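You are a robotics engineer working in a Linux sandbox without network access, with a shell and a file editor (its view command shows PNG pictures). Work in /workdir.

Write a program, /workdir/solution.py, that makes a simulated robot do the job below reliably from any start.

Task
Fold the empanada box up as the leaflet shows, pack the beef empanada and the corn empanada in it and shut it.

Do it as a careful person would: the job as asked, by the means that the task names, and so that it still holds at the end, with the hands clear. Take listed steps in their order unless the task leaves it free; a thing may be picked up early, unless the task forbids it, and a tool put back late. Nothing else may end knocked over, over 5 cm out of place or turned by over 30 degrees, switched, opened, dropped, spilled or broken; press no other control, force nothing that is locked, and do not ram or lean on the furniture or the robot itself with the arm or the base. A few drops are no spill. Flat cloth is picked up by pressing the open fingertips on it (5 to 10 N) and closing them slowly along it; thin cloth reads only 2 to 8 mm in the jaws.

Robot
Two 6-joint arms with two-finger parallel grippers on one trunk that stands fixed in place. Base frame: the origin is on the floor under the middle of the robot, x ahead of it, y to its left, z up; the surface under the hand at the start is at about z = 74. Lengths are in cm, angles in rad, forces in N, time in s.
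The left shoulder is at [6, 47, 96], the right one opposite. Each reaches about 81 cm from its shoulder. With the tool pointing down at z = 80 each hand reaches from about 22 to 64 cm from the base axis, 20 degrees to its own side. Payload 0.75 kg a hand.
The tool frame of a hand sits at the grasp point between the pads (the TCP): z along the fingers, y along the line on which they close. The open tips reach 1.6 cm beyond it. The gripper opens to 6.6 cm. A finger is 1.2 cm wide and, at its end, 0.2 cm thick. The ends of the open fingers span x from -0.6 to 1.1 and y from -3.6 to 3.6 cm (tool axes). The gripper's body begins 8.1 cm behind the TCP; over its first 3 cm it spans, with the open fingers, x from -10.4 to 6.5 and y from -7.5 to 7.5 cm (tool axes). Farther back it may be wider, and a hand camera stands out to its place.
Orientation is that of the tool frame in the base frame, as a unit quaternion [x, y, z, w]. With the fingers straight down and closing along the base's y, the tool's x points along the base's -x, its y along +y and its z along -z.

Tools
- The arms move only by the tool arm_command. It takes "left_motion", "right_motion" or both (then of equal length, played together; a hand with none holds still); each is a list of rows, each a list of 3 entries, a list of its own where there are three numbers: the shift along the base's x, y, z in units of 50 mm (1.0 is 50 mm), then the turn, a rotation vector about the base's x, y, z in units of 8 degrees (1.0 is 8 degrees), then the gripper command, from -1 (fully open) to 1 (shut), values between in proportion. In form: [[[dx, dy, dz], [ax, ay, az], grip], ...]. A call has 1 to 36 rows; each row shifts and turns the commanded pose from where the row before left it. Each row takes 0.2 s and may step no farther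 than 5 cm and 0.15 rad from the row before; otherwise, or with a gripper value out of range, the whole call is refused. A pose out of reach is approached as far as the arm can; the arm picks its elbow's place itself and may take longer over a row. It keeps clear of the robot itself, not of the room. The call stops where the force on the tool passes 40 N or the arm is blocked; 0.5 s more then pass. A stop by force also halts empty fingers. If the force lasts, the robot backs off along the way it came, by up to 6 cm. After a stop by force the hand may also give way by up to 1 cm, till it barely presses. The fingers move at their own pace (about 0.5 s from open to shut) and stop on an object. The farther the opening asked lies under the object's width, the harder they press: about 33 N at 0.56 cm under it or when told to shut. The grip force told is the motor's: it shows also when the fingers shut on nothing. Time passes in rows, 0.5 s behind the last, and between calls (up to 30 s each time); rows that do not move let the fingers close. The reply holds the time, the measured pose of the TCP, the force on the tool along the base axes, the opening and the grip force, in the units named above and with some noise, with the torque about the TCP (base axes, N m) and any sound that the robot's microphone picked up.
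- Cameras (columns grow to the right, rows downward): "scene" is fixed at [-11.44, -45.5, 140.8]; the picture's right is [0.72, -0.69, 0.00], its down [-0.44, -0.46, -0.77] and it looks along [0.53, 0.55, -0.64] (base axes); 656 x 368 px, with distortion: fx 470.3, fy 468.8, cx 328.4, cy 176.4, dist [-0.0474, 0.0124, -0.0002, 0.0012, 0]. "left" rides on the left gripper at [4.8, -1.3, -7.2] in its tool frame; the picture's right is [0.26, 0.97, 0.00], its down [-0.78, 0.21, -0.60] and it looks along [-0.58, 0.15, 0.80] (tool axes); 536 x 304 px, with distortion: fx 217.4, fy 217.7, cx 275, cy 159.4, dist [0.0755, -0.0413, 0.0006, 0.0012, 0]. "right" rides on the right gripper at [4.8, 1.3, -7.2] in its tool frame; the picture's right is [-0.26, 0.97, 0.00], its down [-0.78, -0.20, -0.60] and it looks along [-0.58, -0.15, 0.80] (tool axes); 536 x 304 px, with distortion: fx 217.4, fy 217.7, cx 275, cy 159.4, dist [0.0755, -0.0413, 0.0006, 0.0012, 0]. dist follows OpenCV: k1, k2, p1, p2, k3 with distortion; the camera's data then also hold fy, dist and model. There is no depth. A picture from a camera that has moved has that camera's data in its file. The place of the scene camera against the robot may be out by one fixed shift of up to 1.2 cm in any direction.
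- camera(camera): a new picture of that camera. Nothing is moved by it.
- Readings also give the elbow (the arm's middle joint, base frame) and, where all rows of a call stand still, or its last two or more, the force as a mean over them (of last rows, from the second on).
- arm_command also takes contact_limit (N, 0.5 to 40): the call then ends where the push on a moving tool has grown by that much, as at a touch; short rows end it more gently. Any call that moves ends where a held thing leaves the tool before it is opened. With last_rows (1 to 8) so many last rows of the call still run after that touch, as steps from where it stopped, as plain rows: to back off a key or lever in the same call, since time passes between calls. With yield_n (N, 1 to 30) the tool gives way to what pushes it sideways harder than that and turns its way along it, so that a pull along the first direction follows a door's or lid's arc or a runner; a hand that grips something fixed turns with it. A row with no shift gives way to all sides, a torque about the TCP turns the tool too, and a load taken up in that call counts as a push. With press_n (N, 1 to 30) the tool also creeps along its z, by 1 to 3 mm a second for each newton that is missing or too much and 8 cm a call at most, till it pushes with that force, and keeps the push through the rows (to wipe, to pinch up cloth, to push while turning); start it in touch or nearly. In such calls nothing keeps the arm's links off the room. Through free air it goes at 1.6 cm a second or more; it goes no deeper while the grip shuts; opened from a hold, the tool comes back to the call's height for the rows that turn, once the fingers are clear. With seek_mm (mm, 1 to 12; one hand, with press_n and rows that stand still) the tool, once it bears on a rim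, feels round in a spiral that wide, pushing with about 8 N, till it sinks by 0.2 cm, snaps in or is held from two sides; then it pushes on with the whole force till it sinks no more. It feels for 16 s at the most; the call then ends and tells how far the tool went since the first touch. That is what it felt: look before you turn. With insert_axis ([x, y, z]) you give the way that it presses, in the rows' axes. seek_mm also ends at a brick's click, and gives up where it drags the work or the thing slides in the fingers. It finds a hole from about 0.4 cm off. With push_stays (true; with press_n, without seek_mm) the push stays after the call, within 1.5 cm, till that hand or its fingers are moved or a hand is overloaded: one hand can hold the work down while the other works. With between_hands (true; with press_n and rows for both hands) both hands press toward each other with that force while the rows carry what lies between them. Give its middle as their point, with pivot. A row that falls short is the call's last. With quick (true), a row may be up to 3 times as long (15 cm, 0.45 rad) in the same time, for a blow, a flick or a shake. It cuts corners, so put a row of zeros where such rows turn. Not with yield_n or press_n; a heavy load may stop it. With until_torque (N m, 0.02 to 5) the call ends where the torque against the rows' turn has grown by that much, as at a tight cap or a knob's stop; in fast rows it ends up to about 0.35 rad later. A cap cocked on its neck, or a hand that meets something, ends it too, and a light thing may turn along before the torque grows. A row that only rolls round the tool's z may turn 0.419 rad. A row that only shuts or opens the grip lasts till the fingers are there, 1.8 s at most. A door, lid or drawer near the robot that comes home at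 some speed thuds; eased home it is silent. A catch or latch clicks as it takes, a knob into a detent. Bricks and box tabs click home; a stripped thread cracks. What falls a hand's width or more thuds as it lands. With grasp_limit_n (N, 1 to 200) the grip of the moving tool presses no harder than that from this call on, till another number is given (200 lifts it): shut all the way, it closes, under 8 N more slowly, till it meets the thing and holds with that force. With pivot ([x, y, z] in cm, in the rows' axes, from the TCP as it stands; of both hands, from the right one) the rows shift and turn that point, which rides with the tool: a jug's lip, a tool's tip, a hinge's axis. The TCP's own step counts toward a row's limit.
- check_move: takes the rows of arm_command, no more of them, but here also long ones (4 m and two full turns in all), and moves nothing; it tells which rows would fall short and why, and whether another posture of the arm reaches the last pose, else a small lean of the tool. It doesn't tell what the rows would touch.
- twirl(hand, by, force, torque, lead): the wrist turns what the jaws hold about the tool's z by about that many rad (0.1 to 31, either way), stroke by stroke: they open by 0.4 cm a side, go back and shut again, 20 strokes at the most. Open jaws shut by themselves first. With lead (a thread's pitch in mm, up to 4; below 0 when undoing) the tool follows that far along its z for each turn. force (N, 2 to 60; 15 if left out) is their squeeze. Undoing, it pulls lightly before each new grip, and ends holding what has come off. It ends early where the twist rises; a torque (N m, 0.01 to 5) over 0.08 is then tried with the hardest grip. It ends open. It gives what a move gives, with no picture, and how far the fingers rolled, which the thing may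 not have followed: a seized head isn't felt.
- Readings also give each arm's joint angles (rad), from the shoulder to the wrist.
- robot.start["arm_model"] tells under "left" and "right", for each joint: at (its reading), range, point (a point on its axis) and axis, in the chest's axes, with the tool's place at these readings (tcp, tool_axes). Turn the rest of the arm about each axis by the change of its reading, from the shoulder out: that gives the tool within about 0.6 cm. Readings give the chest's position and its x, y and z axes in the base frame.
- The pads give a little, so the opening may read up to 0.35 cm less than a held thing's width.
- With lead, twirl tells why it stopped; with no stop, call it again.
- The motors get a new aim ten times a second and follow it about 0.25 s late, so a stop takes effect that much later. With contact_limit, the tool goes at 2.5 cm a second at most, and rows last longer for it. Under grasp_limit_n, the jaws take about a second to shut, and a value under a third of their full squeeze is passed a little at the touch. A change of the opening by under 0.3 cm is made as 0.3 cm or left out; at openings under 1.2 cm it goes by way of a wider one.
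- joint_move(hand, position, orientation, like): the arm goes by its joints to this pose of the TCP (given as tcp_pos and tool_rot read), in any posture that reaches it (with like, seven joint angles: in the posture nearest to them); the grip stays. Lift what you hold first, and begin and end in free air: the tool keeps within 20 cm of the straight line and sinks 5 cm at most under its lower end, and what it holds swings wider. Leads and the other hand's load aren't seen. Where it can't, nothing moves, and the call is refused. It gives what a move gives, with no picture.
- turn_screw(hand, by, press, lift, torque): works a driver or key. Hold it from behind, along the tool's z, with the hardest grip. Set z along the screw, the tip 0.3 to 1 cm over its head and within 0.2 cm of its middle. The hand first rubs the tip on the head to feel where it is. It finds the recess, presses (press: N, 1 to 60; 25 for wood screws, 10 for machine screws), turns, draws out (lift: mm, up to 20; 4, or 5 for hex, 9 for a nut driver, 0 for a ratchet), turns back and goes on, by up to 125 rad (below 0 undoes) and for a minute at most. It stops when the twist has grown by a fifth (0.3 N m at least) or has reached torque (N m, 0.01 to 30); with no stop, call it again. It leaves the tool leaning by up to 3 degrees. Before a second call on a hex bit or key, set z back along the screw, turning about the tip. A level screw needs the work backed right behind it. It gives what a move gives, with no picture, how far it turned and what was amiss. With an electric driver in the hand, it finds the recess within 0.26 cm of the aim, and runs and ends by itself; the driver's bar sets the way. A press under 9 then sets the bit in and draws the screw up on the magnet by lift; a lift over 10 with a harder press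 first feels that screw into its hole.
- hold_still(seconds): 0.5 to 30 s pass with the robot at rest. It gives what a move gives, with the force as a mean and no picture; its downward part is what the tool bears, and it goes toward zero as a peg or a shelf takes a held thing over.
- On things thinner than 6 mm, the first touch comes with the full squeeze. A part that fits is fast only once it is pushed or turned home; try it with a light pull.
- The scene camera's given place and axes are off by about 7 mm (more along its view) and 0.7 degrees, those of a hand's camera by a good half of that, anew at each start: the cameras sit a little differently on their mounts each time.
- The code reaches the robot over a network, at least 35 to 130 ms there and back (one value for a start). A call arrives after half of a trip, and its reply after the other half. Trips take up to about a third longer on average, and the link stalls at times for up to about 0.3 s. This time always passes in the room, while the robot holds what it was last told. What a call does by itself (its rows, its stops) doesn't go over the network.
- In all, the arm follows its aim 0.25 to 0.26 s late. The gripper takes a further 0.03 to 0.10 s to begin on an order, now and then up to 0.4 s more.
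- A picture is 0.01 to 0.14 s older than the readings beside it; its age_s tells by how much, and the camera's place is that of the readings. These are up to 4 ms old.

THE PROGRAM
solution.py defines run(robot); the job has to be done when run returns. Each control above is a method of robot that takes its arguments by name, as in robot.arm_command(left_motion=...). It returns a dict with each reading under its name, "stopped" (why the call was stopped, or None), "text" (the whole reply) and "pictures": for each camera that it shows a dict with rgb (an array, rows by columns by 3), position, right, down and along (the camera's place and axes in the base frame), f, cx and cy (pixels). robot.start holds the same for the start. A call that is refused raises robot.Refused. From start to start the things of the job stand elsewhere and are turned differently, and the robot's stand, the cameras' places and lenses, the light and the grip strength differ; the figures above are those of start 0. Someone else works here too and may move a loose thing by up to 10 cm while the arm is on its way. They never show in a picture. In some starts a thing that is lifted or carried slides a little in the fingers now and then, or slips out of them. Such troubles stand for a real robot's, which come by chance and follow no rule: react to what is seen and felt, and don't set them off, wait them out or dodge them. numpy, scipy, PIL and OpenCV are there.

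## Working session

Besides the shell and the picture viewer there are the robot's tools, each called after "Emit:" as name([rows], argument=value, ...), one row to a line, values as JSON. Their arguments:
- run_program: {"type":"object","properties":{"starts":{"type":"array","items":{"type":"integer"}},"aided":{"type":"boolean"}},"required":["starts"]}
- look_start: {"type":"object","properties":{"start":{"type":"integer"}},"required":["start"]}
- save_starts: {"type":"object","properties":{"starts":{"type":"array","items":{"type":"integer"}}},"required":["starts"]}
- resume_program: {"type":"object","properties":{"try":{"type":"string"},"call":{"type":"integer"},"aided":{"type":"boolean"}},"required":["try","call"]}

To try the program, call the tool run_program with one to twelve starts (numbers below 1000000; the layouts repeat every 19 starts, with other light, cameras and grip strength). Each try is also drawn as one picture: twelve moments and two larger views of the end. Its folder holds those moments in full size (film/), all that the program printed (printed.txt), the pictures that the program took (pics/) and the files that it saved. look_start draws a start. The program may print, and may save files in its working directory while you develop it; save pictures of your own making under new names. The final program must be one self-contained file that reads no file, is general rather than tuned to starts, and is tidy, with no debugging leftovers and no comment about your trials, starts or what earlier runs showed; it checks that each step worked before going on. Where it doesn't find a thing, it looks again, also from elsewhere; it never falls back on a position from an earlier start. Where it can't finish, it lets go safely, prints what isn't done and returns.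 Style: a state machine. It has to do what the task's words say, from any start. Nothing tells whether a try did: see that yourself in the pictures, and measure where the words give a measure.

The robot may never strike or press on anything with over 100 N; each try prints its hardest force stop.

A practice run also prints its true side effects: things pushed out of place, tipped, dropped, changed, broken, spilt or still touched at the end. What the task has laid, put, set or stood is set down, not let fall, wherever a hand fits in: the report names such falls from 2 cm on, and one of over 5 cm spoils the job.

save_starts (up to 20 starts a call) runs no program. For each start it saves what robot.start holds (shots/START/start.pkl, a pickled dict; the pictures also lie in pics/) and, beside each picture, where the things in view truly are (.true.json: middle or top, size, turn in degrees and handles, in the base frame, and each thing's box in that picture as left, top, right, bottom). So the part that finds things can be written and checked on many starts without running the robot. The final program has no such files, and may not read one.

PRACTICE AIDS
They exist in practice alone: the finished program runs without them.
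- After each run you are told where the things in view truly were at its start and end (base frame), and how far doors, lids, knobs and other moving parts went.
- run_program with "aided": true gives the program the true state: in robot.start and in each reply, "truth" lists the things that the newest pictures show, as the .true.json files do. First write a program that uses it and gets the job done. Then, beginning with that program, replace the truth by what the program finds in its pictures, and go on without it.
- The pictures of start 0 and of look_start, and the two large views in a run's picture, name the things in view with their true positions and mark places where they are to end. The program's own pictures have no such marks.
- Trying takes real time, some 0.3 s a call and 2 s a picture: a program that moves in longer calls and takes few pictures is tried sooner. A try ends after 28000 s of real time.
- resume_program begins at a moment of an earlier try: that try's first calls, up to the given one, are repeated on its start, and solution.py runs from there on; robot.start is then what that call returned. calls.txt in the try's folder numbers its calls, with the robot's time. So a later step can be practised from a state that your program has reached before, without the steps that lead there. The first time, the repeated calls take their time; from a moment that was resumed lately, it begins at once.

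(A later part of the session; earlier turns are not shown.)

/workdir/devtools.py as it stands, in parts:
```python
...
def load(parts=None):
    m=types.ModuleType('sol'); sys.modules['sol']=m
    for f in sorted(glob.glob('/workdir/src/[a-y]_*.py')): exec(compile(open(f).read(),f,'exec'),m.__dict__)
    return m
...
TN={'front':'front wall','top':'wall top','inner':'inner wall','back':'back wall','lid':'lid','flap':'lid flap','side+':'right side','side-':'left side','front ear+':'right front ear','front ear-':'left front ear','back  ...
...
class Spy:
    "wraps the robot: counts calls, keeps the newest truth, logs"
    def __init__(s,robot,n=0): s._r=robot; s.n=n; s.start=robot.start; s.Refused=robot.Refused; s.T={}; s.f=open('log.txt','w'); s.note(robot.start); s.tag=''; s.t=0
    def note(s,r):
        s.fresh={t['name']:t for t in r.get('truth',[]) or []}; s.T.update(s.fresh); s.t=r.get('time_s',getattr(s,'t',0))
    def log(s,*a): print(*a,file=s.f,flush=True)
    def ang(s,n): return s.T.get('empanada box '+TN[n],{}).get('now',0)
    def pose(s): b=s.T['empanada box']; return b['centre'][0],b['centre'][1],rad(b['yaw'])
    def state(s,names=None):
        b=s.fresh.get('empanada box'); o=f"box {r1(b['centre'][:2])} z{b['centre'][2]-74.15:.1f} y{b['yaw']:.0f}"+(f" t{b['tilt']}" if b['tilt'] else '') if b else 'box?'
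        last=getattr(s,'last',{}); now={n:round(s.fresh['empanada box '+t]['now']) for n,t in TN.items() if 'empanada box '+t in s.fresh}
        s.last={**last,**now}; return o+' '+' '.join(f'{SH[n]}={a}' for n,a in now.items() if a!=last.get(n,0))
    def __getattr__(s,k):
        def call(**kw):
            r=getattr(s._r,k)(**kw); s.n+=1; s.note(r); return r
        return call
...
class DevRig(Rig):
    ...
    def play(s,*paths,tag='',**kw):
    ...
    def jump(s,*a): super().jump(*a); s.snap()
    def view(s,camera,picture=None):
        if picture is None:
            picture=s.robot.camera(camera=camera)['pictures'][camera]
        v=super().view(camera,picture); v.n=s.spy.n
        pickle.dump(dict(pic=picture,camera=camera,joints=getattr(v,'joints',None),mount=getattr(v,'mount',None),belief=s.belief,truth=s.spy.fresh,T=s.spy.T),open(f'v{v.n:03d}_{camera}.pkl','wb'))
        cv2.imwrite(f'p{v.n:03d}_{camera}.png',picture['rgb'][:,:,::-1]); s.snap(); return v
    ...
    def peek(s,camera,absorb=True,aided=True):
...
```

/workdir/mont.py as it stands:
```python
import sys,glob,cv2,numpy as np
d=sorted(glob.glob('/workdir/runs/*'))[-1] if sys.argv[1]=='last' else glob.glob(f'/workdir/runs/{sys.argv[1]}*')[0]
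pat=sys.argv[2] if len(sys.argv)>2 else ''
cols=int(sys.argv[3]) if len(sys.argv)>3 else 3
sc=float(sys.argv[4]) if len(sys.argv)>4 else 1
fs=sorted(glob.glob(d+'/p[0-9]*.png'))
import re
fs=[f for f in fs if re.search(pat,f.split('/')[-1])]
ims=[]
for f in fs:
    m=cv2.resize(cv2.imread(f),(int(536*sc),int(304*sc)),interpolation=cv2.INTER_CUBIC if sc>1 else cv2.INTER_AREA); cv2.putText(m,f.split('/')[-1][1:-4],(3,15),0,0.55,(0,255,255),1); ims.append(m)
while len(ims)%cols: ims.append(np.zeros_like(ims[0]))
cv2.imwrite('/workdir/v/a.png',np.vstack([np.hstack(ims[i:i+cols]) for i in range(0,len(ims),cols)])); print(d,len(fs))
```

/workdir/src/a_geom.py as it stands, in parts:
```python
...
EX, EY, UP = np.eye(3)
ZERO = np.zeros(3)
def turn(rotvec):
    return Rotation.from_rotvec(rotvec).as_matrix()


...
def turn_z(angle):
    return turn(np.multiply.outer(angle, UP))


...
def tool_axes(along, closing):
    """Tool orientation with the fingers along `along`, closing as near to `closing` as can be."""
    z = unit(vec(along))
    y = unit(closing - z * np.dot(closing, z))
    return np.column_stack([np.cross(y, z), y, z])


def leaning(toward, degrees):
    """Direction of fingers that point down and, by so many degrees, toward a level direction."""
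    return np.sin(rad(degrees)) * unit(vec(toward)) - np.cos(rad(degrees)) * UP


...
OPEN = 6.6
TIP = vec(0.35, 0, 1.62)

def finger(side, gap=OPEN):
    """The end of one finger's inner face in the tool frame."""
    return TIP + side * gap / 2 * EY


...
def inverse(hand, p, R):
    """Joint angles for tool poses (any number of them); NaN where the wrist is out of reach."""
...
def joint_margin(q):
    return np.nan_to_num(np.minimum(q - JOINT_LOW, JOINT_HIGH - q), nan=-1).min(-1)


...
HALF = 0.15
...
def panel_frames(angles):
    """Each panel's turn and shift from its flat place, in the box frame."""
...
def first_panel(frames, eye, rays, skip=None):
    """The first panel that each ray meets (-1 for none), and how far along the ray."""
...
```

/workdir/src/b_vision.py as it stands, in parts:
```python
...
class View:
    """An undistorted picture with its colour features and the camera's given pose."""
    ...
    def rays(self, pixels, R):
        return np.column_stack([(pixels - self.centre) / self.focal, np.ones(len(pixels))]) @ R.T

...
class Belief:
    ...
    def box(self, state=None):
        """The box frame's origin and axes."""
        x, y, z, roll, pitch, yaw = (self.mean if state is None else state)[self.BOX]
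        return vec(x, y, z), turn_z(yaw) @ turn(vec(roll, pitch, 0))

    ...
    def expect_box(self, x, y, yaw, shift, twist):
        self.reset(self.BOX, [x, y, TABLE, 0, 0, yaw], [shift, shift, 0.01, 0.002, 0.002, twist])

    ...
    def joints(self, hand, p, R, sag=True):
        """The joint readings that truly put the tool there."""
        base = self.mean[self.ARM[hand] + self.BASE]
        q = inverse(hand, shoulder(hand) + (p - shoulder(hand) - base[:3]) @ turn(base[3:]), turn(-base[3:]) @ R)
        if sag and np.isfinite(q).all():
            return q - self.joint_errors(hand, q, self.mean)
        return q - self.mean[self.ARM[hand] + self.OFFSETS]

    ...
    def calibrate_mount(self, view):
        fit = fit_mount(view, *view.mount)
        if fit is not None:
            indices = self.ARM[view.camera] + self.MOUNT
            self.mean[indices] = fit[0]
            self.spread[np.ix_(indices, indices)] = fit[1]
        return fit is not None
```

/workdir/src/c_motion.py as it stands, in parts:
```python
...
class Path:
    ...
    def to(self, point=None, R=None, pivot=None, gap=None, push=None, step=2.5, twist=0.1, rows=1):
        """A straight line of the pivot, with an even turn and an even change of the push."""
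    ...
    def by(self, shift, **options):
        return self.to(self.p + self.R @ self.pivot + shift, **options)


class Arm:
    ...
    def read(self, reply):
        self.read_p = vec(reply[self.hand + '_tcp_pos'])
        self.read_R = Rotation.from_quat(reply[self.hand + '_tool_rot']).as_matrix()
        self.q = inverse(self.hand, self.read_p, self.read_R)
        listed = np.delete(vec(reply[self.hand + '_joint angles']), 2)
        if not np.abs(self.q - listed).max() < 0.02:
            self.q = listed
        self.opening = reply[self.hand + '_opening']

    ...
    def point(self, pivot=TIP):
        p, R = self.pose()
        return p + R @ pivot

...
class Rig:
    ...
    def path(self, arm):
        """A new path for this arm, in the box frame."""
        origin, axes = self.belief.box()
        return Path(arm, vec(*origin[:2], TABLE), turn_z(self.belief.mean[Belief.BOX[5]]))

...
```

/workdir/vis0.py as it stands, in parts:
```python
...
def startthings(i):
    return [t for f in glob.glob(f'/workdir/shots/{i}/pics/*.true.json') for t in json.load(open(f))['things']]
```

```bash
cd /workdir && cat > exp.py <<'EOF'
from devtools import *
def survey(g):
    b=g.belief; L=g.left
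    for h in SIGN: g.log('mount',h,b.calibrate_mount(g.view(h,g.robot.start['pictures'][h])))
    b.expect_box(*g.spy.pose(),0.3,0.02)
    g.jump(g.right,inverse('right',vec(28,-35,100),tool_axes(-UP,EY)))
    o,B=b.box(); c=o+B@vec(0,8,0)
    for off,az,tilt in (((-4,12,24),-60,0),((-8,0,20),20,10),((-4,-8,20),-150,-10),((-10,10,16),-60,25)):
        d=vec(np.cos(rad(az)),np.sin(rad(az)),0); z=leaning(d,-tilt)
        # camera looks along tool -x: toward -d
        R=tool_axes(z,np.cross(z,d))
        q=b.joints('left',c+vec(off)+d*8,R)
        if joint_margin(q)<0: g.log('skip',q); continue
        g.jump(L,q); g.peek('left')
class Crease:
    def __init__(s,name,slide=0.,side=1):
        i=INDEX[name]; s.name=name; s.u,s.a,s.W,s.side=OUT[i],AXIS[i],WIDTH[i],side; s.C=HINGE[i]+slide*s.a
    def R(s,phi): return turn(s.a*rad(phi))@tool_axes(-UP,s.side*s.u)
    def at(s,x,z): return s.C+x*s.u+(z-HALF)*UP
    def on(s,th,r,off=0): t=rad(th); return s.C+(r*np.cos(t)+off*np.sin(t))*s.u+(r*np.sin(t)-off*np.cos(t))*UP
    def inner(s,gap): return finger(-s.side,gap)
    def outer(s,gap): return finger(s.side,gap)
def travel(g,arm,point,R,pivot=TIP,gap=OPEN,z=10):
    p=g.path(arm); now=p.p+p.R@TIP
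    p.to(vec(*now[:2],max(now[2],z)),pivot=TIP,push=ZERO); g.play(p,tag='up')
    o,B=g.belief.box(); q=g.belief.joints(arm.hand,o+B@(vec(*point[:2],max(z,point[2]))-R@pivot),B@R)
    assert joint_margin(q)>0,q
    g.jump(arm,q); g.play(g.path(arm).to(point,R,pivot,gap=gap),tag='over')
def pick_side(g,name,slide=0):
    o,B=g.belief.box(); best=[]
    for side in(1,-1):
        c=Crease(name,slide,side); best.append((min(joint_margin(g.belief.joints('left',o+B@(c.C-c.R(f)@TIP),B@c.R(f))) for f in(0,40)),side))
    g.log('sides',best); return Crease(name,slide,max(best)[1])
def pinch(g,c,N=20,phi_end=36,d0=2.0):
    L=g.left; gap=min(OPEN,c.W+d0+0.25); E=c.at(c.W,0.05)
    travel(g,L,c.at(c.W+0.25,2.5),c.R(-4),c.outer(gap),gap); g.peek('left')
    g.play(g.path(L).to(c.at(c.W+0.25,0.8),c.R(-4.5),c.outer(gap)).to(c.at(c.W+0.25,0.0),step=0.3).to(push=-4*UP,rows=2),tag='touch')
    p=g.path(L).to(pivot=TIP,push=-N*UP,rows=3)
    g.play(p,tag='press')
    p=g.path(L)
    for phi in(-4,-3,-2,-1):
        gap-=0.35; p.put(c.at(c.W-gap-0.1,0.3),c.R(phi),c.inner(gap),gap).to(rows=1)
    g.play(p,tag='squeeze')
    d=L.opening-c.W
    for phis in((2,5,9,14),(19,24,30,phi_end)):
        p=g.path(L)
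        for phi in phis:
            f=rad(phi+1); reach=d*np.cos(f)+np.sqrt(c.W**2-(d*np.sin(f))**2)
            p.put(c.at(-d,0.3),c.R(phi),c.inner(reach),reach-0.4)
        g.play(p,tag=f'lift{phi}')
    g.peek('left',False)
    p=g.path(L).to(push=-8*UP); gp=OPEN
    p.put(c.at(-d,0.3),c.R(phi_end),c.inner(gp),gp).to(rows=2).to(push=ZERO).to(c.at(-d,1.5)).to(R=c.R(0))
    g.play(p,tag='release')
def grip(g,c,th0):
    L=g.left; gap=OPEN
    g.play(g.path(L).to(c.at(-0.7,0.6),c.R(0),c.inner(OPEN),OPEN,step=0.7),tag='down'); g.peek('left')
    h=c.on(th0,c.W,HALF)[2]-0.5
    for ths in((th0,th0+4,th0+9,th0+15,th0+22),np.linspace(th0+30,90,5)):
        p=g.path(L)
        for th in ths:
            t=rad(th); xo=c.W*np.cos(t)+HALF*np.sin(t); zt=c.on(th,c.W,HALF)[2]-h; xi=(zt-HALF)/np.tan(t)-HALF/np.sin(t) if th>th0 else -0.3
            gap=xo-xi; p.put(c.at(xo,zt),c.R(0),c.outer(gap),max(0,gap-0.25*(th>th0)) if th<89 else 0).to(rows=1)
        g.play(p,tag=f'close{th:.0f}')
    g.peek('left',False)
    return c.W-h
def over(g,c,r,end=130):
    L=g.left; p=g.path(L)
    for th in np.linspace(90,end,7): p.put(c.on(th,r),c.R(th-90),TIP,0,-3*UP)
    g.play(p,tag='over'); g.peek('left',False)
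EOF
cat > solution.py <<'EOF'
import sys; sys.path.insert(0,'/workdir')
from exp import *
def run(robot):
    g=DevRig(robot); survey(g)
    for name in('wing-','side-'):
        c=pick_side(g,name); pinch(g,c); r=grip(g,c,g.spy.ang(name)); over(g,c,r)
        g.play(g.path(g.left).to(gap=3,push=ZERO,rows=3).by(6*UP),tag='off'); g.peek('left')
EOF
```

```text
(no output)
```

Emit:
run_program(starts=[18], aided=true)

```text
start 18: the program crashed; ended at 4 s after 3 calls; force stops 0; side effects: none; picture: runs/014_start18/film.png
truly, at the start (base frame, cm): empanada box middle [38.2, 20.7, 74.1], turned -20.0 degrees; beef empanada middle [32.7, -26.9, 76.1], turned 78.0 degrees; empanada box inside top [38.3, 20.9, 74.3], turned -20.0 degrees; corn empanada middle [42.2, -30.1, 76.1], turned 63.0 degrees; serving board middle [37.4, -28.5, 74.4], turned 71.0 degrees; empanada box front wall middle [34.8, 11.4, 74.1], turned to -0.0 degrees (shut 90.0, open 0.0); empanada box left front ear middle [25.0, 14.7, 74.1], turned to -0.0 degrees (shut 90.0, open 0.0); empanada box wall top middle [33.9, 8.9, 74.1], turned to -0.0 degrees (shut 90.0, open 0.0); empanada box left side middle [28.4, 24.3, 74.1], turned to 0.0 degrees (shut 90.0, open 0.0); empanada box inner wall middle [33.1, 6.5, 74.1], turned to 0.0 degrees (shut 90.0, open 0.0); empanada box right front ear middle [44.5, 7.6, 74.1], turned to -0.0 degrees (shut 90.0, open 0.0); empanada box right side middle [48.0, 17.1, 74.1], turned to 0.0 degrees (shut 90.0, open 0.0); empanada box back wall middle [41.6, 30.0, 74.1], turned to -0.0 degrees (shut 90.0, open 0.0); empanada box left back ear middle [31.9, 33.5, 74.1], turned to 0.0 degrees (shut 90.0, open 0.0); empanada box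 right back ear middle [51.4, 26.4, 74.1], turned to 0.0 degrees (shut 90.0, open 0.0); empanada box lid middle [44.9, 38.8, 74.1], turned to 0.0 degrees (shut 90.0, open 0.0)
truly, at the end (base frame, cm): empanada box middle [38.2, 20.7, 74.1], turned -20.0 degrees; beef empanada middle [32.7, -26.9, 76.1], turned 78.0 degrees; empanada box inside top [38.3, 20.9, 74.3], turned -20.0 degrees; corn empanada middle [42.2, -30.1, 76.1], turned 63.0 degrees; empanada box back wall middle [41.6, 30.0, 74.1], turned to -0.0 degrees (shut 90.0, open 0.0); empanada box lid middle [44.9, 38.8, 74.1], turned to 0.0 degrees (shut 90.0, open 0.0); empanada box left back ear middle [31.9, 33.5, 74.1], turned to 0.0 degrees (shut 90.0, open 0.0); empanada box left lid wing middle [36.1, 42.3, 74.1], turned to 0.0 degrees (shut 90.0, open 0.0); empanada box right back ear middle [51.4, 26.4, 74.1], turned to 0.0 degrees (shut 90.0, open 0.0); empanada box right lid wing middle [53.8, 35.9, 74.1], turned to 0.0 degrees (shut 90.0, open 0.0); serving board middle [37.4, -28.5, 74.4], turned 71.0 degrees; empanada box left side middle [28.4, 24.3, 74.1], turned to 0.0 degrees (shut 90.0, open 0.0); empanada box lid flap middle [47.9, 47.3, 74.1], turned to 0.0 degrees (shut 90.0, open 0.0); empanada box right side middle [48.0, 17.1, 74.1], turned to 0.0 degrees (shut 90.0, open 0.0); empanada box front wall middle [34.8, 11.4, 74.1], turned to -0.0 degrees (shut 90.0, open 0.0); empanada box left front ear middle [25.0, 14.7, 74.1], turned to -0.0 degrees (shut 90.0, open 0.0)
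truly, parts that move: empanada box front wall turns from 90 (shut) to 0 (open) degrees: -0 at the start, -0 to -0 on the way, -0 at the end; empanada box left front ear turns from 90 (shut) to 0 (open) degrees: -0 at the start, -0 to -0 on the way, -0 at the end; empanada box wall top turns from 90 (shut) to 0 (open) degrees: -0 at the start, -0 to -0 on the way, -0 at the end; empanada box left side turns from 90 (shut) to 0 (open) degrees: 0 at the start, 0 to 0 on the way, 0 at the end; empanada box inner wall turns from 90 (shut) to 0 (open) degrees: 0 at the start, 0 to 0 on the way, 0 at the end; empanada box right front ear turns from 90 (shut) to 0 (open) degrees: -0 at the start, -0 to -0 on the way, -0 at the end; empanada box right side turns from 90 (shut) to 0 (open) degrees: 0 at the start, 0 to 0 on the way, 0 at the end; empanada box back wall turns from 90 (shut) to 0 (open) degrees: -0 at the start, -0 to -0 on the way, -0 at the end
Traceback (most recent call last):
  File "solution.py", line 4, in run
    g=DevRig(robot); survey(g)
                     ~~~~~~^^^
  File "/workdir/exp.py", line 14, in survey
    g.jump(L,q); g.peek('left')
                 ~~~~~~^^^^^^^^
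  File "/workdir/devtools.py", line 72, in peek
    s.log(v.n,'look',camera,f'{m.matched.sum()}/{(~m.hidden).sum()} d',r1(f[0][:3],2),r1(deg(f[0][3:6])),'sd',r1(np.sqrt(np.diag(f[1]))[:3],2),'box',r1(b.mean[b.BOX[:2]]),f'{deg(b.mean[b.BOX[5]]):.1f}','|',s.spy.state(),'|',' '.join(f'{SH[n]}~{b.angle(n):.0f}' for n in TN if abs(b.angle(n)-s.spy.ang(n))>3)); s.snap(); return f
                                                                                                                                                                                                              ~~~~~~~~~~~^^
  File "/workdir/devtools.py", line 22, in state
    s.last={**last,**now}; return o+' '+' '.join(f'{SH[n]}={a}' for n,a in now.items() if a!=last.get(n,0))
           ^^^^^^^^^^^^^^
TypeError: 'function' object is not a mapping
```

```bash
cd /workdir && cat > ll <<'EOF'
#!/bin/bash
d=$(ls -d /workdir/runs/${2:-}* | tail -1); echo $d; tail -n ${1:-200} $d/log.txt | cut -c1-230; tail -5 $d/printed.txt
EOF
chmod +x ll; ./ll
```

```text
/workdir/runs/014_start18
mount left True
mount right False
                                                                                                                                                                                                              ~~~~~~~~~~~^^
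  File "/workdir/devtools.py", line 22, in state
    s.last={**last,**now}; return o+' '+' '.join(f'{SH[n]}={a}' for n,a in now.items() if a!=last.get(n,0))
           ^^^^^^^^^^^^^^
TypeError: 'function' object is not a mapping
```

```bash
cd /workdir && sed -i "s/last=getattr(s,'last',{});/last=s.last;/; s/s.T={}; s.f=open('log.txt','w'); s.note(robot.start)/s.T={}; s.last={}; s.t=0; s.f=open('log.txt','w'); s.note(robot.start)/; s/getattr(s,'t',0)/s.t/" devtools.py && cat > mock.py <<'EOF'
"kinematic stand-in for the robot, only to catch crashes: python3 mock.py START [angles]"
import sys,os,runpy,copy; sys.path.insert(0,'/workdir')
from devtools import *
import vis0
class Mock:
    class Refused(Exception): pass
    def __init__(s,i,ang={}):
        s.start=pickle.load(open(f'/workdir/shots/{i}/start.pkl','rb')); s.th={t['name']:t for t in vis0.startthings(i)}
        for n,t in TN.items(): s.th.setdefault('empanada box '+t,dict(name='empanada box '+t))['now']=ang.get(n,0)
        s.ang=rad(vec([ang.get(n,0) for n in NAMES])); s.start['truth']=list(s.th.values()); s.r={k:v for k,v in s.start.items() if k!='pictures'}; s.r['text']=''
        s.c={h:(vec(s.r[h+'_tcp_pos']),Rotation.from_quat(s.r[h+'_tool_rot']).as_matrix()) for h in SIGN}; s.c0=dict(s.c); s.rows=0
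    def reply(s):
        for h,(p,R) in s.c.items():
            s.r[h+'_tcp_pos']=p.tolist(); s.r[h+'_tool_rot']=Rotation.from_matrix(R).as_quat().tolist(); s.r[h+'_joint angles']=np.insert(inverse(h,p,R),2,0).tolist()
        return copy.deepcopy(s.r)
    def arm_command(s,**k):
        for h in SIGN:
            rows=k.get(h+'_motion') or []; assert len(rows)<=36
            for d,w,g in rows:
                assert norm(d)<=1 and norm(w)*rad(8)<=0.15 and -1<=g<=1,(d,w,g)
                s.c[h]=(s.c[h][0]+5*vec(d),turn(vec(w)*rad(8))@s.c[h][1]); s.r[h+'_opening']=max(0.3,3.3*(1-g)); s.rows+=1
        return s.reply()
    def hold_still(s,seconds): return s.reply()
    def joint_move(s,hand,position,orientation,like): s.c[hand]=(vec(position),Rotation.from_quat(orientation).as_matrix()); return s.reply()
    def camera(s,camera):
        p=dict(s.start['pictures'][camera]); v=View(p); R,t=v.R,v.t
        if camera in SIGN:
            (p0,R0),(p1,R1)=s.c0[camera],s.c[camera]; R=R1@R0.T@R; t=p1+R1@R0.T@(t-p0)
        w,h=v.size.astype(int); uv=np.stack(np.meshgrid(np.arange(0,w,2)+.5,np.arange(0,h,2)+.5),-1).reshape(-1,2); b=s.th['empanada box']; B=turn_z(rad(b['yaw']))
        who,_=first_panel(panel_frames(s.ang),(t-vec(*b['centre'][:2],74))@B,v.rays(uv,B.T@R))
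        im=np.where((who>=0).reshape(h//2,w//2,1),np.uint8([160,152,138]),np.uint8([135,155,122]))
        p.update(rgb=cv2.resize(im,(w,h)),dist=np.zeros(5),position=t,right=R[:,0],down=R[:,1],along=R[:,2]); return dict(s.reply(),pictures={camera:p})
if __name__=='__main__':
    os.makedirs('/tmp/mock',exist_ok=True); os.chdir('/tmp/mock'); m=Mock(int(sys.argv[1]),eval(sys.argv[2]) if len(sys.argv)>2 else {})
    runpy.run_path('/workdir/solution.py')['run'](m); print('mock ok',m.rows*0.2,'s')
EOF
python3 mock.py 18 "{'wing-':20,'side-':20}" 2>&1 | tail -5; cut -c1-150 /tmp/mock/log.txt | head -14
```

```text
mock ok 30.8 s
mount left True
mount right False
3 look left 127/206 d [0.24, 0.16, 0.99] [0.1, -0.3, -0.2] sd [0.33, 0.25, 0.14] box [38.1, 20.7] -19.8 | box [38.2, 20.7] z-0.1 y-20 S-=20 W-=20 | 
5 look left 142/223 d [-0.08, 0.24, -0.03] [0.1, 0.8, -0.1] sd [0.21, 0.16, 0.1] box [38.1, 20.6] -19.0 | box [38.2, 20.7] z-0.1 y-20  | 
7 look left 235/411 d [0.17, -0.71, 0.08] [-0.1, -0.3, 0.1] sd [0.13, 0.12, 0.08] box [38.3, 20.6] -20.1 | box [38.2, 20.7] z-0.1 y-20  | 
9 look left 78/94 d [0.15, 0.01, -0.09] [-0.1, -0.3, -0.0] sd [0.13, 0.11, 0.11] box [38.3, 20.6] -19.9 | box [38.2, 20.7] z-0.1 y-20  | 
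sides [(np.float64(0.3087194626658691), 1), (np.float64(0.3057762092574214), -1)]
10 up |l e[-0.01,0,0] 0.0 F[-0,-1,1] | box [38.2, 20.7] z-0.1 y-20 
12 over |l e[0.01,0.11,0.09] 0.3 F[-0,-1,1] o5.8999999999999995/0 | box [38.2, 20.7] z-0.1 y-20 
13 look left 58/84 d [-0.25, -0.33, 0.12] [-0.1, -0.1, -0.1] sd [0.07, 0.09, 0.12] box [38.3, 20.7] -20.1 | box [38.2, 20.7] z-0.1 y-20  | 
14 touch |l e[0.5,0.25,0.13] 0.8 F[-0,-1,1] o5.8999999999999995/0 | box [38.2, 20.7] z-0.1 y-20 
15 press |l e[-0.67,-0.05,-0.61] 1.5 F[-0,-1,1] o5.8999999999999995/0 | box [38.2, 20.7] z-0.1 y-20 
16 squeeze |l e[-0.85,-0.32,-0.72] 2.2 F[-0,-1,1] o4.500000000000001/0 | box [38.2, 20.7] z-0.1 y-20 
17 lift14 |l e[-0.14,-0.15,-0.64] 0.4 F[-0,-1,1] o4.064401012814704/0 | box [38.2, 20.7] z-0.1 y-20 
```

Emit:
run_program(starts=[18], aided=true)

```text
start 18: the program ran to its end; ended at 69 s after 49 calls; force stops 0; side effects: none; picture: runs/015_start18/film.png
truly, at the start (base frame, cm): empanada box middle [38.2, 20.7, 74.1], turned -20.0 degrees; beef empanada middle [32.7, -26.9, 76.1], turned 78.0 degrees; empanada box inside top [38.3, 20.9, 74.3], turned -20.0 degrees; corn empanada middle [42.2, -30.1, 76.1], turned 63.0 degrees; serving board middle [37.4, -28.5, 74.4], turned 71.0 degrees; empanada box front wall middle [34.8, 11.4, 74.1], turned to -0.0 degrees (shut 90.0, open 0.0); empanada box left front ear middle [25.0, 14.7, 74.1], turned to -0.0 degrees (shut 90.0, open 0.0); empanada box wall top middle [33.9, 8.9, 74.1], turned to -0.0 degrees (shut 90.0, open 0.0); empanada box left side middle [28.4, 24.3, 74.1], turned to 0.0 degrees (shut 90.0, open 0.0); empanada box inner wall middle [33.1, 6.5, 74.1], turned to 0.0 degrees (shut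 90.0, open 0.0); empanada box right front ear middle [44.5, 7.6, 74.1], turned to -0.0 degrees (shut 90.0, open 0.0); empanada box right side middle [48.0, 17.1, 74.1], turned to 0.0 degrees (shut 90.0, open 0.0); empanada box back wall middle [41.6, 30.0, 74.1], turned to -0.0 degrees (shut 90.0, open 0.0); empanada box left back ear middle [31.9, 33.5, 74.1], turned to 0.0 degrees (shut 90.0, open 0.0); empanada box right back ear middle [51.4, 26.4, 74.1], turned to 0.0 degrees (shut 90.0, open 0.0); empanada box lid middle [44.9, 38.8, 74.1], turned to 0.0 degrees (shut 90.0, open 0.0)
truly, at the end (base frame, cm): empanada box middle [38.3, 20.7, 74.2], turned -20.0 degrees; beef empanada middle [32.7, -26.9, 76.1], turned 78.0 degrees; empanada box inside top [38.3, 20.8, 74.3], turned -20.0 degrees; corn empanada middle [42.2, -30.1, 76.1], turned 63.0 degrees; empanada box left side middle [28.5, 24.2, 74.2], turned to -0.0 degrees (shut 90.0, open 0.0); empanada box front wall middle [34.9, 11.3, 74.2], turned to 0.1 degrees (shut 90.0, open 0.0); empanada box back wall middle [41.7, 30.0, 74.2], turned to -0.0 degrees (shut 90.0, open 0.0); empanada box left front ear middle [25.0, 14.7, 74.2], turned to 0.0 degrees (shut 90.0, open 0.0); empanada box left back ear middle [31.9, 33.5, 74.2], turned to 0.1 degrees (shut 90.0, open 0.0); empanada box wall top middle [34.0, 8.9, 74.2], turned to 0.0 degrees (shut 90.0, open 0.0); empanada box right side middle [48.1, 17.1, 74.2], turned to 0.0 degrees (shut 90.0, open 0.0); empanada box inner wall middle [33.1, 6.5, 74.2], turned to 0.0 degrees (shut 90.0, open 0.0); empanada box right front ear middle [44.5, 7.5, 74.2], turned to 0.0 degrees (shut 90.0, open 0.0); empanada box right back ear middle [51.4,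 26.3, 74.2], turned to 0.0 degrees (shut 90.0, open 0.0); empanada box lid middle [44.9, 38.8, 74.2], turned to 0.0 degrees (shut 90.0, open 0.0); empanada box left lid wing middle [36.2, 42.3, 74.2], turned to 0.2 degrees (shut 90.0, open 0.0)
truly, parts that move: empanada box front wall turns from 90 (shut) to 0 (open) degrees: -0 at the start, -0 to 0.1 on the way, 0.1 at the end; empanada box left front ear turns from 90 (shut) to 0 (open) degrees: -0 at the start, -0 to -0 on the way, 0 at the end; empanada box wall top turns from 90 (shut) to 0 (open) degrees: -0 at the start, -0 to -0 on the way, 0 at the end; empanada box left side turns from 90 (shut) to 0 (open) degrees: 0 at the start, 0 to 1.3 on the way, -0 at the end; empanada box inner wall turns from 90 (shut) to 0 (open) degrees: 0 at the start, 0 to 0 on the way, 0 at the end; empanada box right front ear turns from 90 (shut) to 0 (open) degrees: -0 at the start, -0 to -0 on the way, 0 at the end; empanada box right side turns from 90 (shut) to 0 (open) degrees: 0 at the start, 0 to 0 on the way, 0 at the end; empanada box back wall turns from 90 (shut) to 0 (open) degrees: -0 at the start, -0 to -0 on the way, -0 at the end
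```

```bash
cd /workdir && ./ll; python3 mont.py last '' 4 0.8
```

```text
/workdir/runs/015_start18
mount left True
mount right False
3 look left 212/222 d [0.33, 0.05, -0.02] [0.2, 1.7, 0.9] sd [0.31, 0.19, 0.14] box [38.1, 20.8] -19.7 | box [38.2, 20.7] z-0.1 y-20  | 
5 look left 213/223 d [0.05, 0.18, 0.08] [-0.4, -0.3, 0.2] sd [0.17, 0.11, 0.09] box [38.1, 20.8] -20.0 | box [38.2, 20.7] z-0.1 y-20  | 
7 look left 316/352 d [-0.18, -0.02, 0.07] [0.3, -0.1, 0.0] sd [0.12, 0.12, 0.07] box [38.1, 20.8] -19.7 | box [38.2, 20.7] z-0.1 y-20  | 
9 look left 111/113 d [-0.06, -0.09, -0.01] [-0.4, 0.2, -0.1] sd [0.12, 0.1, 0.1] box [38.1, 20.8] -19.9 | box [38.2, 20.7] z-0.1 y-20  | 
sides [(np.float64(0.30206086819364325), 1), (np.float64(0.2989803787401714), -1)]
10 up |l e[-0.01,0.05,-0.02] 0.2 F[1,-0,1] | box [38.2, 20.7] z-0.1 y-20 
12 over |l e[0.01,-0.2,0.16] 0.4 F[1,-0,2] o5.91/0 | box [38.2, 20.7] z-0.1 y-20 
13 look left 59/60 d [-0.03, -0.04, 0.07] [0.0, -0.0, -0.0] sd [0.07, 0.08, 0.11] box [38.1, 20.8] -19.9 | box [38.2, 20.7] z-0.1 y-20  | 
14 touch |l e[-0.1,-0.13,0.17] 0.3 F[-3,-2,15] o5.91/0 | box [38.2, 20.7] z-0.1 y-20 
15 press |l e[-0.16,-0.13,0.15] 0.2 F[-0,-1,26] o5.79/0 | box [38.2, 20.7] z-0.1 y-20 
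16 squeeze |l e[0.2,-0.15,0.11] 0.2 F[0,-0,18] o4.95/10 | box [38.2, 20.7] z0.0 y-20 W-=2
17 lift14 |l e[0.25,-0.11,0.09] 0.9 F[-2,-1,22] o4.47/0 | box [38.2, 20.7] z0.0 y-20 W-=0
18 lift36 |l e[0.25,-0.12,0.05] 1.3 F[-8,-1,28] o4.17/0 | box [38.2, 20.7] z0.0 y-20 
19 look left 55/61 d [0.07, -0.01, -0.01] [0.1, -0.1, -0.1] sd [0.07, 0.09, 0.1] box [38.1, 20.8] -19.9 | box [38.2, 20.7] z0.0 y-20  | 
20 release |l e[-0.06,-0.01,0.1] 0.2 F[4,0,-3] | box [38.3, 20.7] z0.0 y-20 
21 down |l e[-0.03,-0.08,0.12] 0.3 F[2,1,2] | box [38.3, 20.7] z0.0 y-20 
22 look left 50/54 d [0.02, -0.04, 0.02] [-0.1, 0.0, -0.1] sd [0.06, 0.07, 0.1] box [38.1, 20.8] -19.9 | box [38.3, 20.7] z0.0 y-20  | 
23 close22 |l e[-0.06,-0.1,0.09] 0.3 F[-1,1,-3] | box [38.3, 20.7] z0.0 y-20 
24 close90 |l e[0.06,-0.06,0] 0.1 F[-3,-1,1] | box [38.3, 20.7] z0.0 y-20 
25 look left 45/48 d [0.02, 0.04, -0.01] [0.0, 0.0, 0.1] sd [0.07, 0.08, 0.09] box [38.1, 20.8] -19.9 | box [38.3, 20.7] z0.0 y-20  | 
26 over |l e[-0.1,-0.02,-0.04] 0.4 F[-6,-1,2] | box [38.3, 20.7] z0.0 y-20 
27 look left 24/25 d [0.02, -0.0, -0.01] [0.0, -0.0, -0.0] sd [0.1, 0.1, 0.13] box [38.1, 20.8] -19.9 | box [38.3, 20.7] z0.0 y-20  | 
28 off |l e[-0.13,-0.04,0.24] 0.5 F[-1,0,-2] o3.0/0 | box [38.3, 20.7] z0.0 y-20 
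29 look left 28/29 d [0.04, -0.0, 0.03] [0.0, -0.0, -0.0] sd [0.1, 0.11, 0.16] box [38.1, 20.8] -19.9 | box [38.3, 20.7] z0.0 y-20  | 
sides [(np.float64(0.33184383839370185), 1), (np.float64(0.33783843886246573), -1)]
30 up |l e[-0.18,-0.02,0.29] 0.6 F[-0,0,-3] o3.0/0 | box [38.3, 20.7] z0.0 y-20 
32 over |l e[-0.08,-0.08,0.11] 0.1 F[2,1,3] | box [38.3, 20.7] z0.0 y-20 
33 look left 105/110 d [-0.13, 0.11, 0.03] [0.0, -0.2, -0.1] sd [0.04, 0.11, 0.06] box [38.1, 20.8] -19.8 | box [38.3, 20.7] z0.0 y-20  | 
34 touch |l e[-0.21,0.1,0.22] 0.3 F[-2,1,20] | box [38.3, 20.7] z0.0 y-20 
35 press |l e[-0.26,0.08,0.2] 0.4 F[-1,2,28] | box [38.3, 20.7] z0.0 y-20 
36 squeeze |l e[0.08,0.07,0.2] 0.2 F[-2,3,22] o5.34/2 | box [38.3, 20.7] z-0.1 y-20 S-=1
37 lift14 |l e[0.18,0.06,0.16] 0.4 F[-2,1,21] o4.86/0 | box [38.2, 20.7] z-0.1 y-20 S-=0
38 lift36 |l e[0.25,0.06,0.09] 1.3 F[-6,5,29] o4.56/0 | box [38.2, 20.7] z-0.1 y-20 
39 look left 69/74 d [0.12, 0.03, -0.01] [0.1, -0.1, 0.0] sd [0.06, 0.09, 0.08] box [38.1, 20.8] -19.8 | box [38.2, 20.7] z-0.1 y-20  | 
40 release |l e[-0.01,-0.15,0.08] 0.3 F[4,-2,-3] | box [38.3, 20.6] z0.0 y-20 
41 down |l e[0.04,-0.02,0.13] 0.1 F[2,-1,1] | box [38.3, 20.6] z0.0 y-20 
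42 look left 68/76 d [-0.02, 0.06, -0.02] [0.1, 0.0, 0.1] sd [0.05, 0.1, 0.06] box [38.0, 20.8] -19.7 | box [38.3, 20.6] z0.0 y-20  | 
43 close22 |l e[-0.02,-0.11,0.13] 0.2 F[-1,-1,-3] | box [38.3, 20.7] z0.0 y-20 
44 close90 |l e[-0.24,-0.08,-0.05] 0.2 F[-4,0,1] | box [38.3, 20.7] z0.0 y-20 
45 look left 63/65 d [0.0, 0.01, 0.03] [-0.0, -0.0, 0.0] sd [0.05, 0.09, 0.06] box [38.0, 20.8] -19.7 | box [38.3, 20.7] z0.0 y-20  | 
46 over |l e[-0.22,-0.01,-0.14] 0.4 F[-5,1,2] | box [38.3, 20.7] z0.0 y-20 
47 look left 30/29 d [0.04, 0.01, -0.03] [0.0, -0.0, 0.0] sd [0.09, 0.1, 0.12] box [38.0, 20.8] -19.7 | box [38.3, 20.7] z0.0 y-20  | 
48 off |l e[-0.05,-0.09,0.17] 0.4 F[-2,0,-2] o3.0/0 | box [38.3, 20.7] z0.0 y-20 
49 look left 77/87 d [0.06, 0.01, -0.02] [0.1, -0.1, 0.0] sd [0.09, 0.1, 0.12] box [38.0, 20.8] -19.8 | box [38.3, 20.7] z0.0 y-20  | 
/workdir/runs/015_start18 18
```

View /workdir/v/a.png

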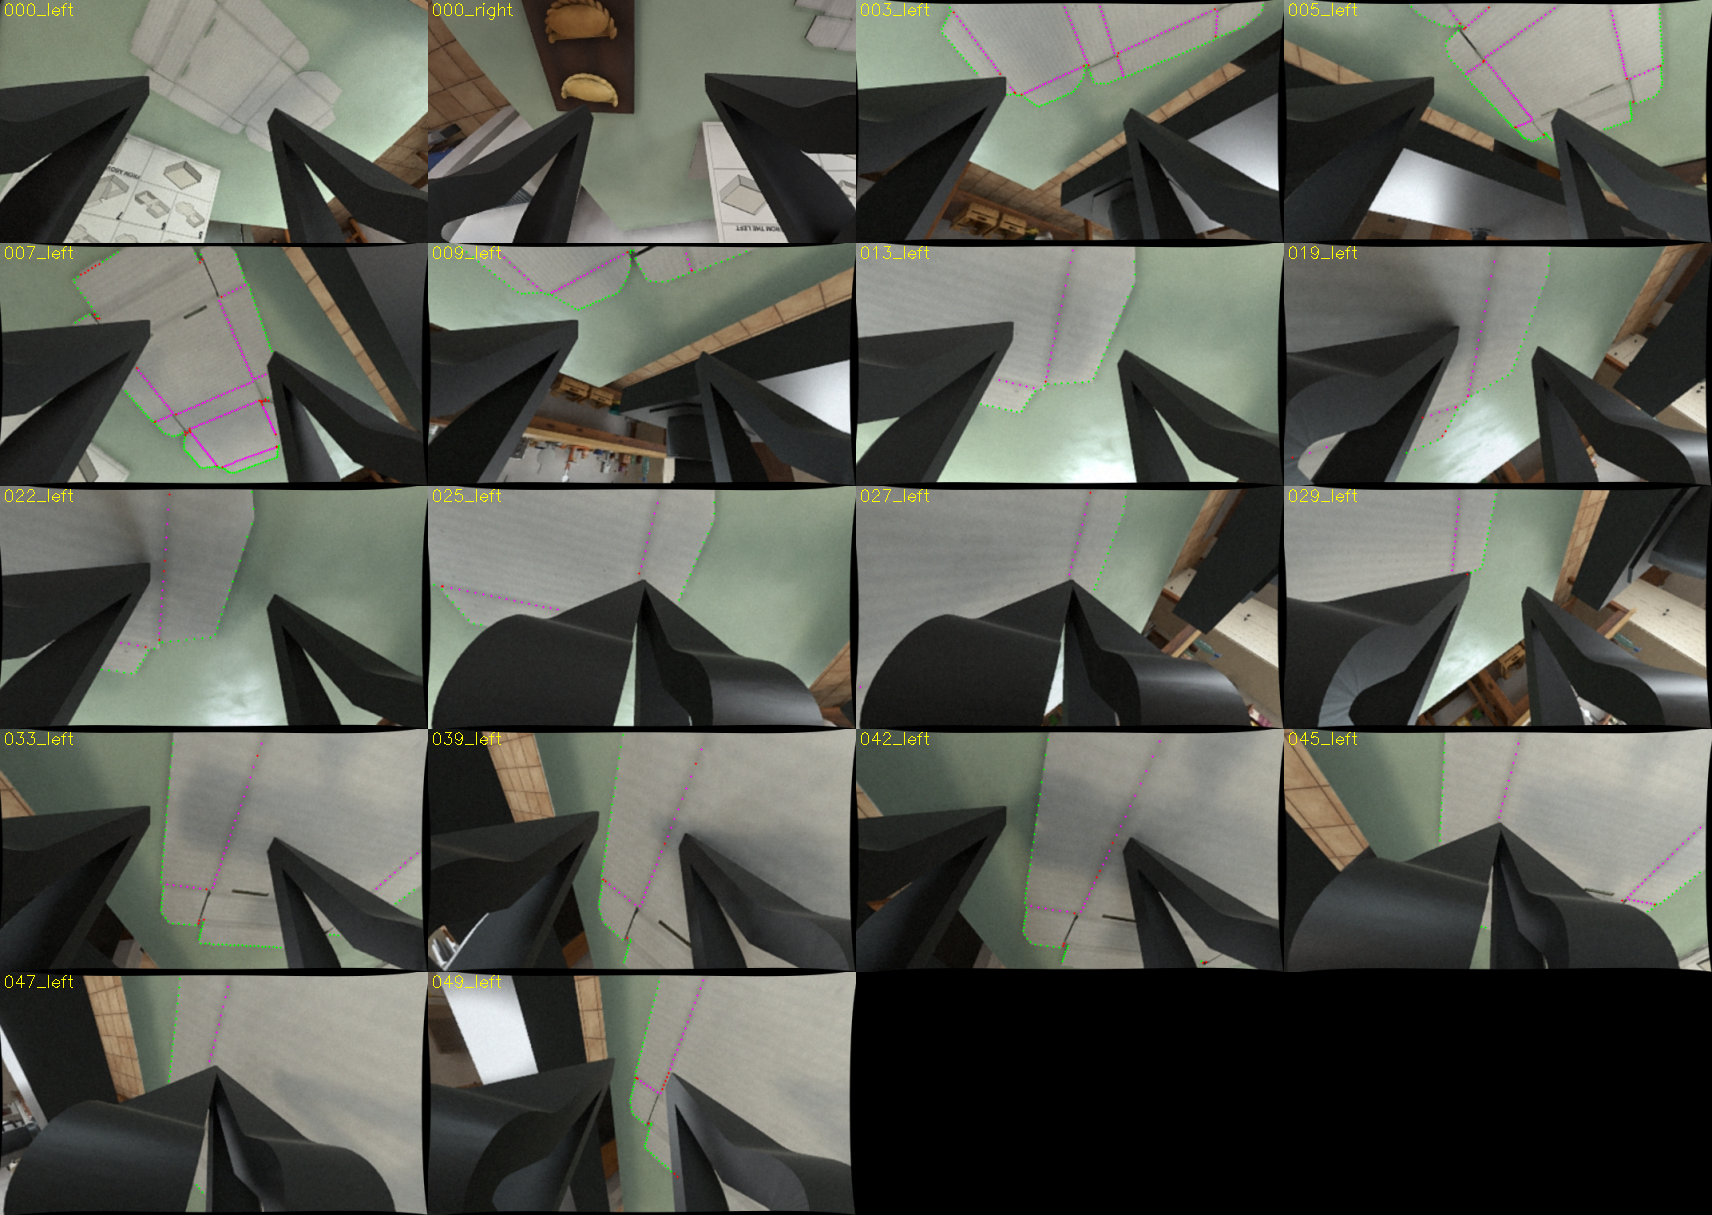

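```bash
cd /workdir
sed -i 's/TIP = vec(0.35, 0, 1.62)/TIP = vec(0.35, 0, 1.78)/' src/a_geom.py
sed -i "s/now={n:round(s.fresh\['empanada box '+t\]\['now'\])/now={n:(lambda a:round(a,1) if abs(a)<6 and abs(a)>0.45 else round(a))(s.fresh['empanada box '+t]['now'])/; s/o=f\"box {r1(b\['centre'\]\[:2\])} z{b\['centre'\]\[2\]-74.15:.1f} y{b\['yaw'\]:.0f}\"/o=f\"{b['centre'][0]},{b['centre'][1]},{b['yaw']:.0f}\"+(f\" z{b['centre'][2]-74.15:.1f}\" if b['centre'][2]>74.25 else '')/" devtools.py
cat >> exp.py <<'EOF'
def tips(g,c):
    L=g.left; o,B=g.belief.box(); r=[]
    for f in(c.inner,c.outer): x=(L.point(f(L.opening))-o)@B-c.C; r+=[x@c.u,x[2]+HALF]
    g.log('      tips in %.2f,%.2f out %.2f,%.2f'%tuple(r))
def trial(g,c,N,limit,phis,d0=1.6,phi0=-5):
    L=g.left; gap=min(OPEN,c.W+d0+0.25); g.log('TRIAL',N,limit)
    g.play(g.path(L).to(c.at(c.W+0.25,0.8),c.R(phi0),c.outer(gap),gap).to(c.at(c.W+0.25,0.05),step=0.3),tag='touch',grasp_limit_n=200); tips(g,c)
    g.play(g.path(L).to(c.at(c.W-0.1,0.05),step=0.2),tag='in'); tips(g,c)
    d=gap-c.W+0.1
    g.play(g.path(L).to(c.at(-d,0.3),c.R(phis[0]),c.inner(gap),push=-N*UP,rows=4),tag='press'); tips(g,c)
    g.play(g.path(L).to(gap=0,rows=3),tag='squeeze',grasp_limit_n=limit); tips(g,c)
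    for phi in phis[1:]:
        o,B=g.belief.box(); x=((L.point(c.inner(L.opening))-o)@B-c.C)@c.u
        g.play(g.path(L).to(c.at(x,0.3),c.R(phi),c.inner(L.opening),rows=2,twist=0.03),tag=f'phi{phi}'); tips(g,c)
        if L.opening<2: break
    g.play(g.path(L).to(gap=OPEN,push=-5*UP,rows=3).to(push=ZERO).by(1.5*UP).to(R=c.R(0)),tag='release',grasp_limit_n=200)
EOF
cat > solution.py <<'EOF'
import sys; sys.path.insert(0,'/workdir')
from exp import *
def run(robot):
    g=DevRig(robot,('015',13)); c=pick_side(g,'wing-')
    for N,limit,p0 in((20,10,-3.5),(28,18,-4),(28,18,-5)):
        trial(g,c,N,limit,(p0,-2,0,3,7,12,20,35))
        if g.spy.ang('wing-')>10: break
EOF
sed -i "s/r=getattr(s._r,k)(\*\*kw); s.n+=1/r=getattr(s._r,k)(**kw); s.n+=1/" devtools.py; python3 mock.py 18 2>&1 | tail -3
```

```text
mock ok 13.0 s
```

Emit:
resume_program(try="015_start18", call=13, aided=true)

```text
start 18: the program crashed; ended at 35 s after 10 calls; force stops 1, the hardest at 45 N; side effects: none; picture: runs/016_start18/film.png
truly, at the start (base frame, cm): empanada box middle [38.2, 20.7, 74.1], turned -20.0 degrees; beef empanada middle [32.7, -26.9, 76.1], turned 78.0 degrees; empanada box inside top [38.3, 20.9, 74.3], turned -20.0 degrees; corn empanada middle [42.2, -30.1, 76.1], turned 63.0 degrees; serving board middle [37.4, -28.5, 74.4], turned 71.0 degrees; empanada box front wall middle [34.8, 11.4, 74.1], turned to -0.0 degrees (shut 90.0, open 0.0); empanada box left front ear middle [25.0, 14.7, 74.1], turned to -0.0 degrees (shut 90.0, open 0.0); empanada box wall top middle [33.9, 8.9, 74.1], turned to -0.0 degrees (shut 90.0, open 0.0); empanada box left side middle [28.4, 24.3, 74.1], turned to 0.0 degrees (shut 90.0, open 0.0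); empanada box inner wall middle [33.1, 6.5, 74.1], turned to 0.0 degrees (shut 90.0, open 0.0); empanada box right front ear middle [44.5, 7.6, 74.1], turned to -0.0 degrees (shut 90.0, open 0.0); empanada box right side middle [48.0, 17.1, 74.1], turned to 0.0 degrees (shut 90.0, open 0.0); empanada box back wall middle [41.6, 30.0, 74.1], turned to -0.0 degrees (shut 90.0, open 0.0); empanada box left back ear middle [31.9, 33.5, 74.1], turned to 0.0 degrees (shut 90.0, open 0.0); empanada box right back ear middle [51.4, 26.4, 74.1], turned to 0.0 degrees (shut 90.0, open 0.0); empanada box lid middle [44.9, 38.8, 74.1], turned to 0.0 degrees (shut 90.0, open 0.0)
truly, at the end (base frame, cm): empanada box middle [38.7, 20.8, 74.2], turned -19.0 degrees; beef empanada middle [32.7, -26.9, 76.1], turned 78.0 degrees; corn empanada middle [42.2, -30.1, 76.1], turned 63.0 degrees; empanada box left lid wing middle [36.3, 42.4, 74.2], turned to 0.3 degrees (shut 90.0, open 0.0); empanada box lid middle [45.1, 39.0, 74.1], turned to 0.0 degrees (shut 90.0, open 0.0); empanada box left back ear middle [32.1, 33.5, 74.2], turned to 0.0 degrees (shut 90.0, open 0.0); empanada box lid flap middle [48.0, 47.4, 74.2], turned to 0.1 degrees (shut 90.0, open 0.0); empanada box back wall middle [42.0, 30.1, 74.2], turned to -0.0 degrees (shut 90.0, open 0.0); empanada box right lid wing middle [54.0, 36.1, 74.2], turned to 0.0 degrees (shut 90.0, open 0.0); empanada box left side middle [28.8, 24.2, 74.2], turned to 0.1 degrees (shut 90.0, open 0.0); empanada box right back ear middle [51.7, 26.6, 74.2], turned to 0.0 degrees (shut 90.0, open 0.0); serving board middle [37.4, -28.5, 74.4], turned 71.0 degrees; empanada box right side middle [48.5, 17.3, 74.2], turned to 0.0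 degrees (shut 90.0, open 0.0); empanada box left front ear middle [25.5, 14.6, 74.2], turned to 0.0 degrees (shut 90.0, open 0.0); empanada box front wall middle [35.4, 11.4, 74.2], turned to 0.0 degrees (shut 90.0, open 0.0); empanada box wall top middle [34.5, 9.0, 74.1], turned to 0.0 degrees (shut 90.0, open 0.0)
truly, parts that move: empanada box front wall turns from 90 (shut) to 0 (open) degrees: -0 at the start, -0 to -0 on the way, 0 at the end; empanada box left front ear turns from 90 (shut) to 0 (open) degrees: -0 at the start, -0 to -0 on the way, 0 at the end; empanada box wall top turns from 90 (shut) to 0 (open) degrees: -0 at the start, -0 to -0 on the way, 0 at the end; empanada box left side turns from 90 (shut) to 0 (open) degrees: 0 at the start, 0 to 0.1 on the way, 0.1 at the end; empanada box inner wall turns from 90 (shut) to 0 (open) degrees: 0 at the start, 0 to 0 on the way, 0 at the end; empanada box right front ear turns from 90 (shut) to 0 (open) degrees: -0 at the start, -0 to -0 on the way, -0 at the end; empanada box right side turns from 90 (shut) to 0 (open) degrees: 0 at the start, 0 to 0 on the way, 0 at the end; empanada box back wall turns from 90 (shut) to 0 (open) degrees: -0 at the start, -0 to -0 on the way, -0 at the end
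Traceback (most recent call last):
  File "solution.py", line 6, in run
    trial(g,c,N,limit,(p0,-2,0,3,7,12,20,35))
    ~~~~~^^^^^^^^^^^^^^^^^^^^^^^^^^^^^^^^^^^^
  File "/workdir/exp.py", line 86, in trial
    g.play(g.path(L).to(gap=OPEN,push=-5*UP,rows=3).to(push=ZERO).by(1.5*UP).to(R=c.R(0)),tag='release',grasp_limit_n=200)
    ~~~~~~^^^^^^^^^^^^^^^^^^^^^^^^^^^^^^^^^^^^^^^^^^^^^^^^^^^^^^^^^^^^^^^^^^^^^^^^^^^^^^^^^^^^^^^^^^^^^^^^^^^^^^^^^^^^^^^^
  File "/workdir/devtools.py", line 55, in play
    if err: raise err
            ^^^^^^^^^
  File "/workdir/devtools.py", line 47, in play
    try: super().play(*paths,**kw)
         ~~~~~~~~~~~~^^^^^^^^^^^^^
  File "/workdir/src/c_motion.py", line 148, in play
    raise Trouble(self.reply['stopped'] or 'a move fell short')
sol.Trouble: stopped in row 3 (left hand): the force on the tool passed its limit at 45 N (the readings are from after the stop); the commanded pose is now the measured one
```

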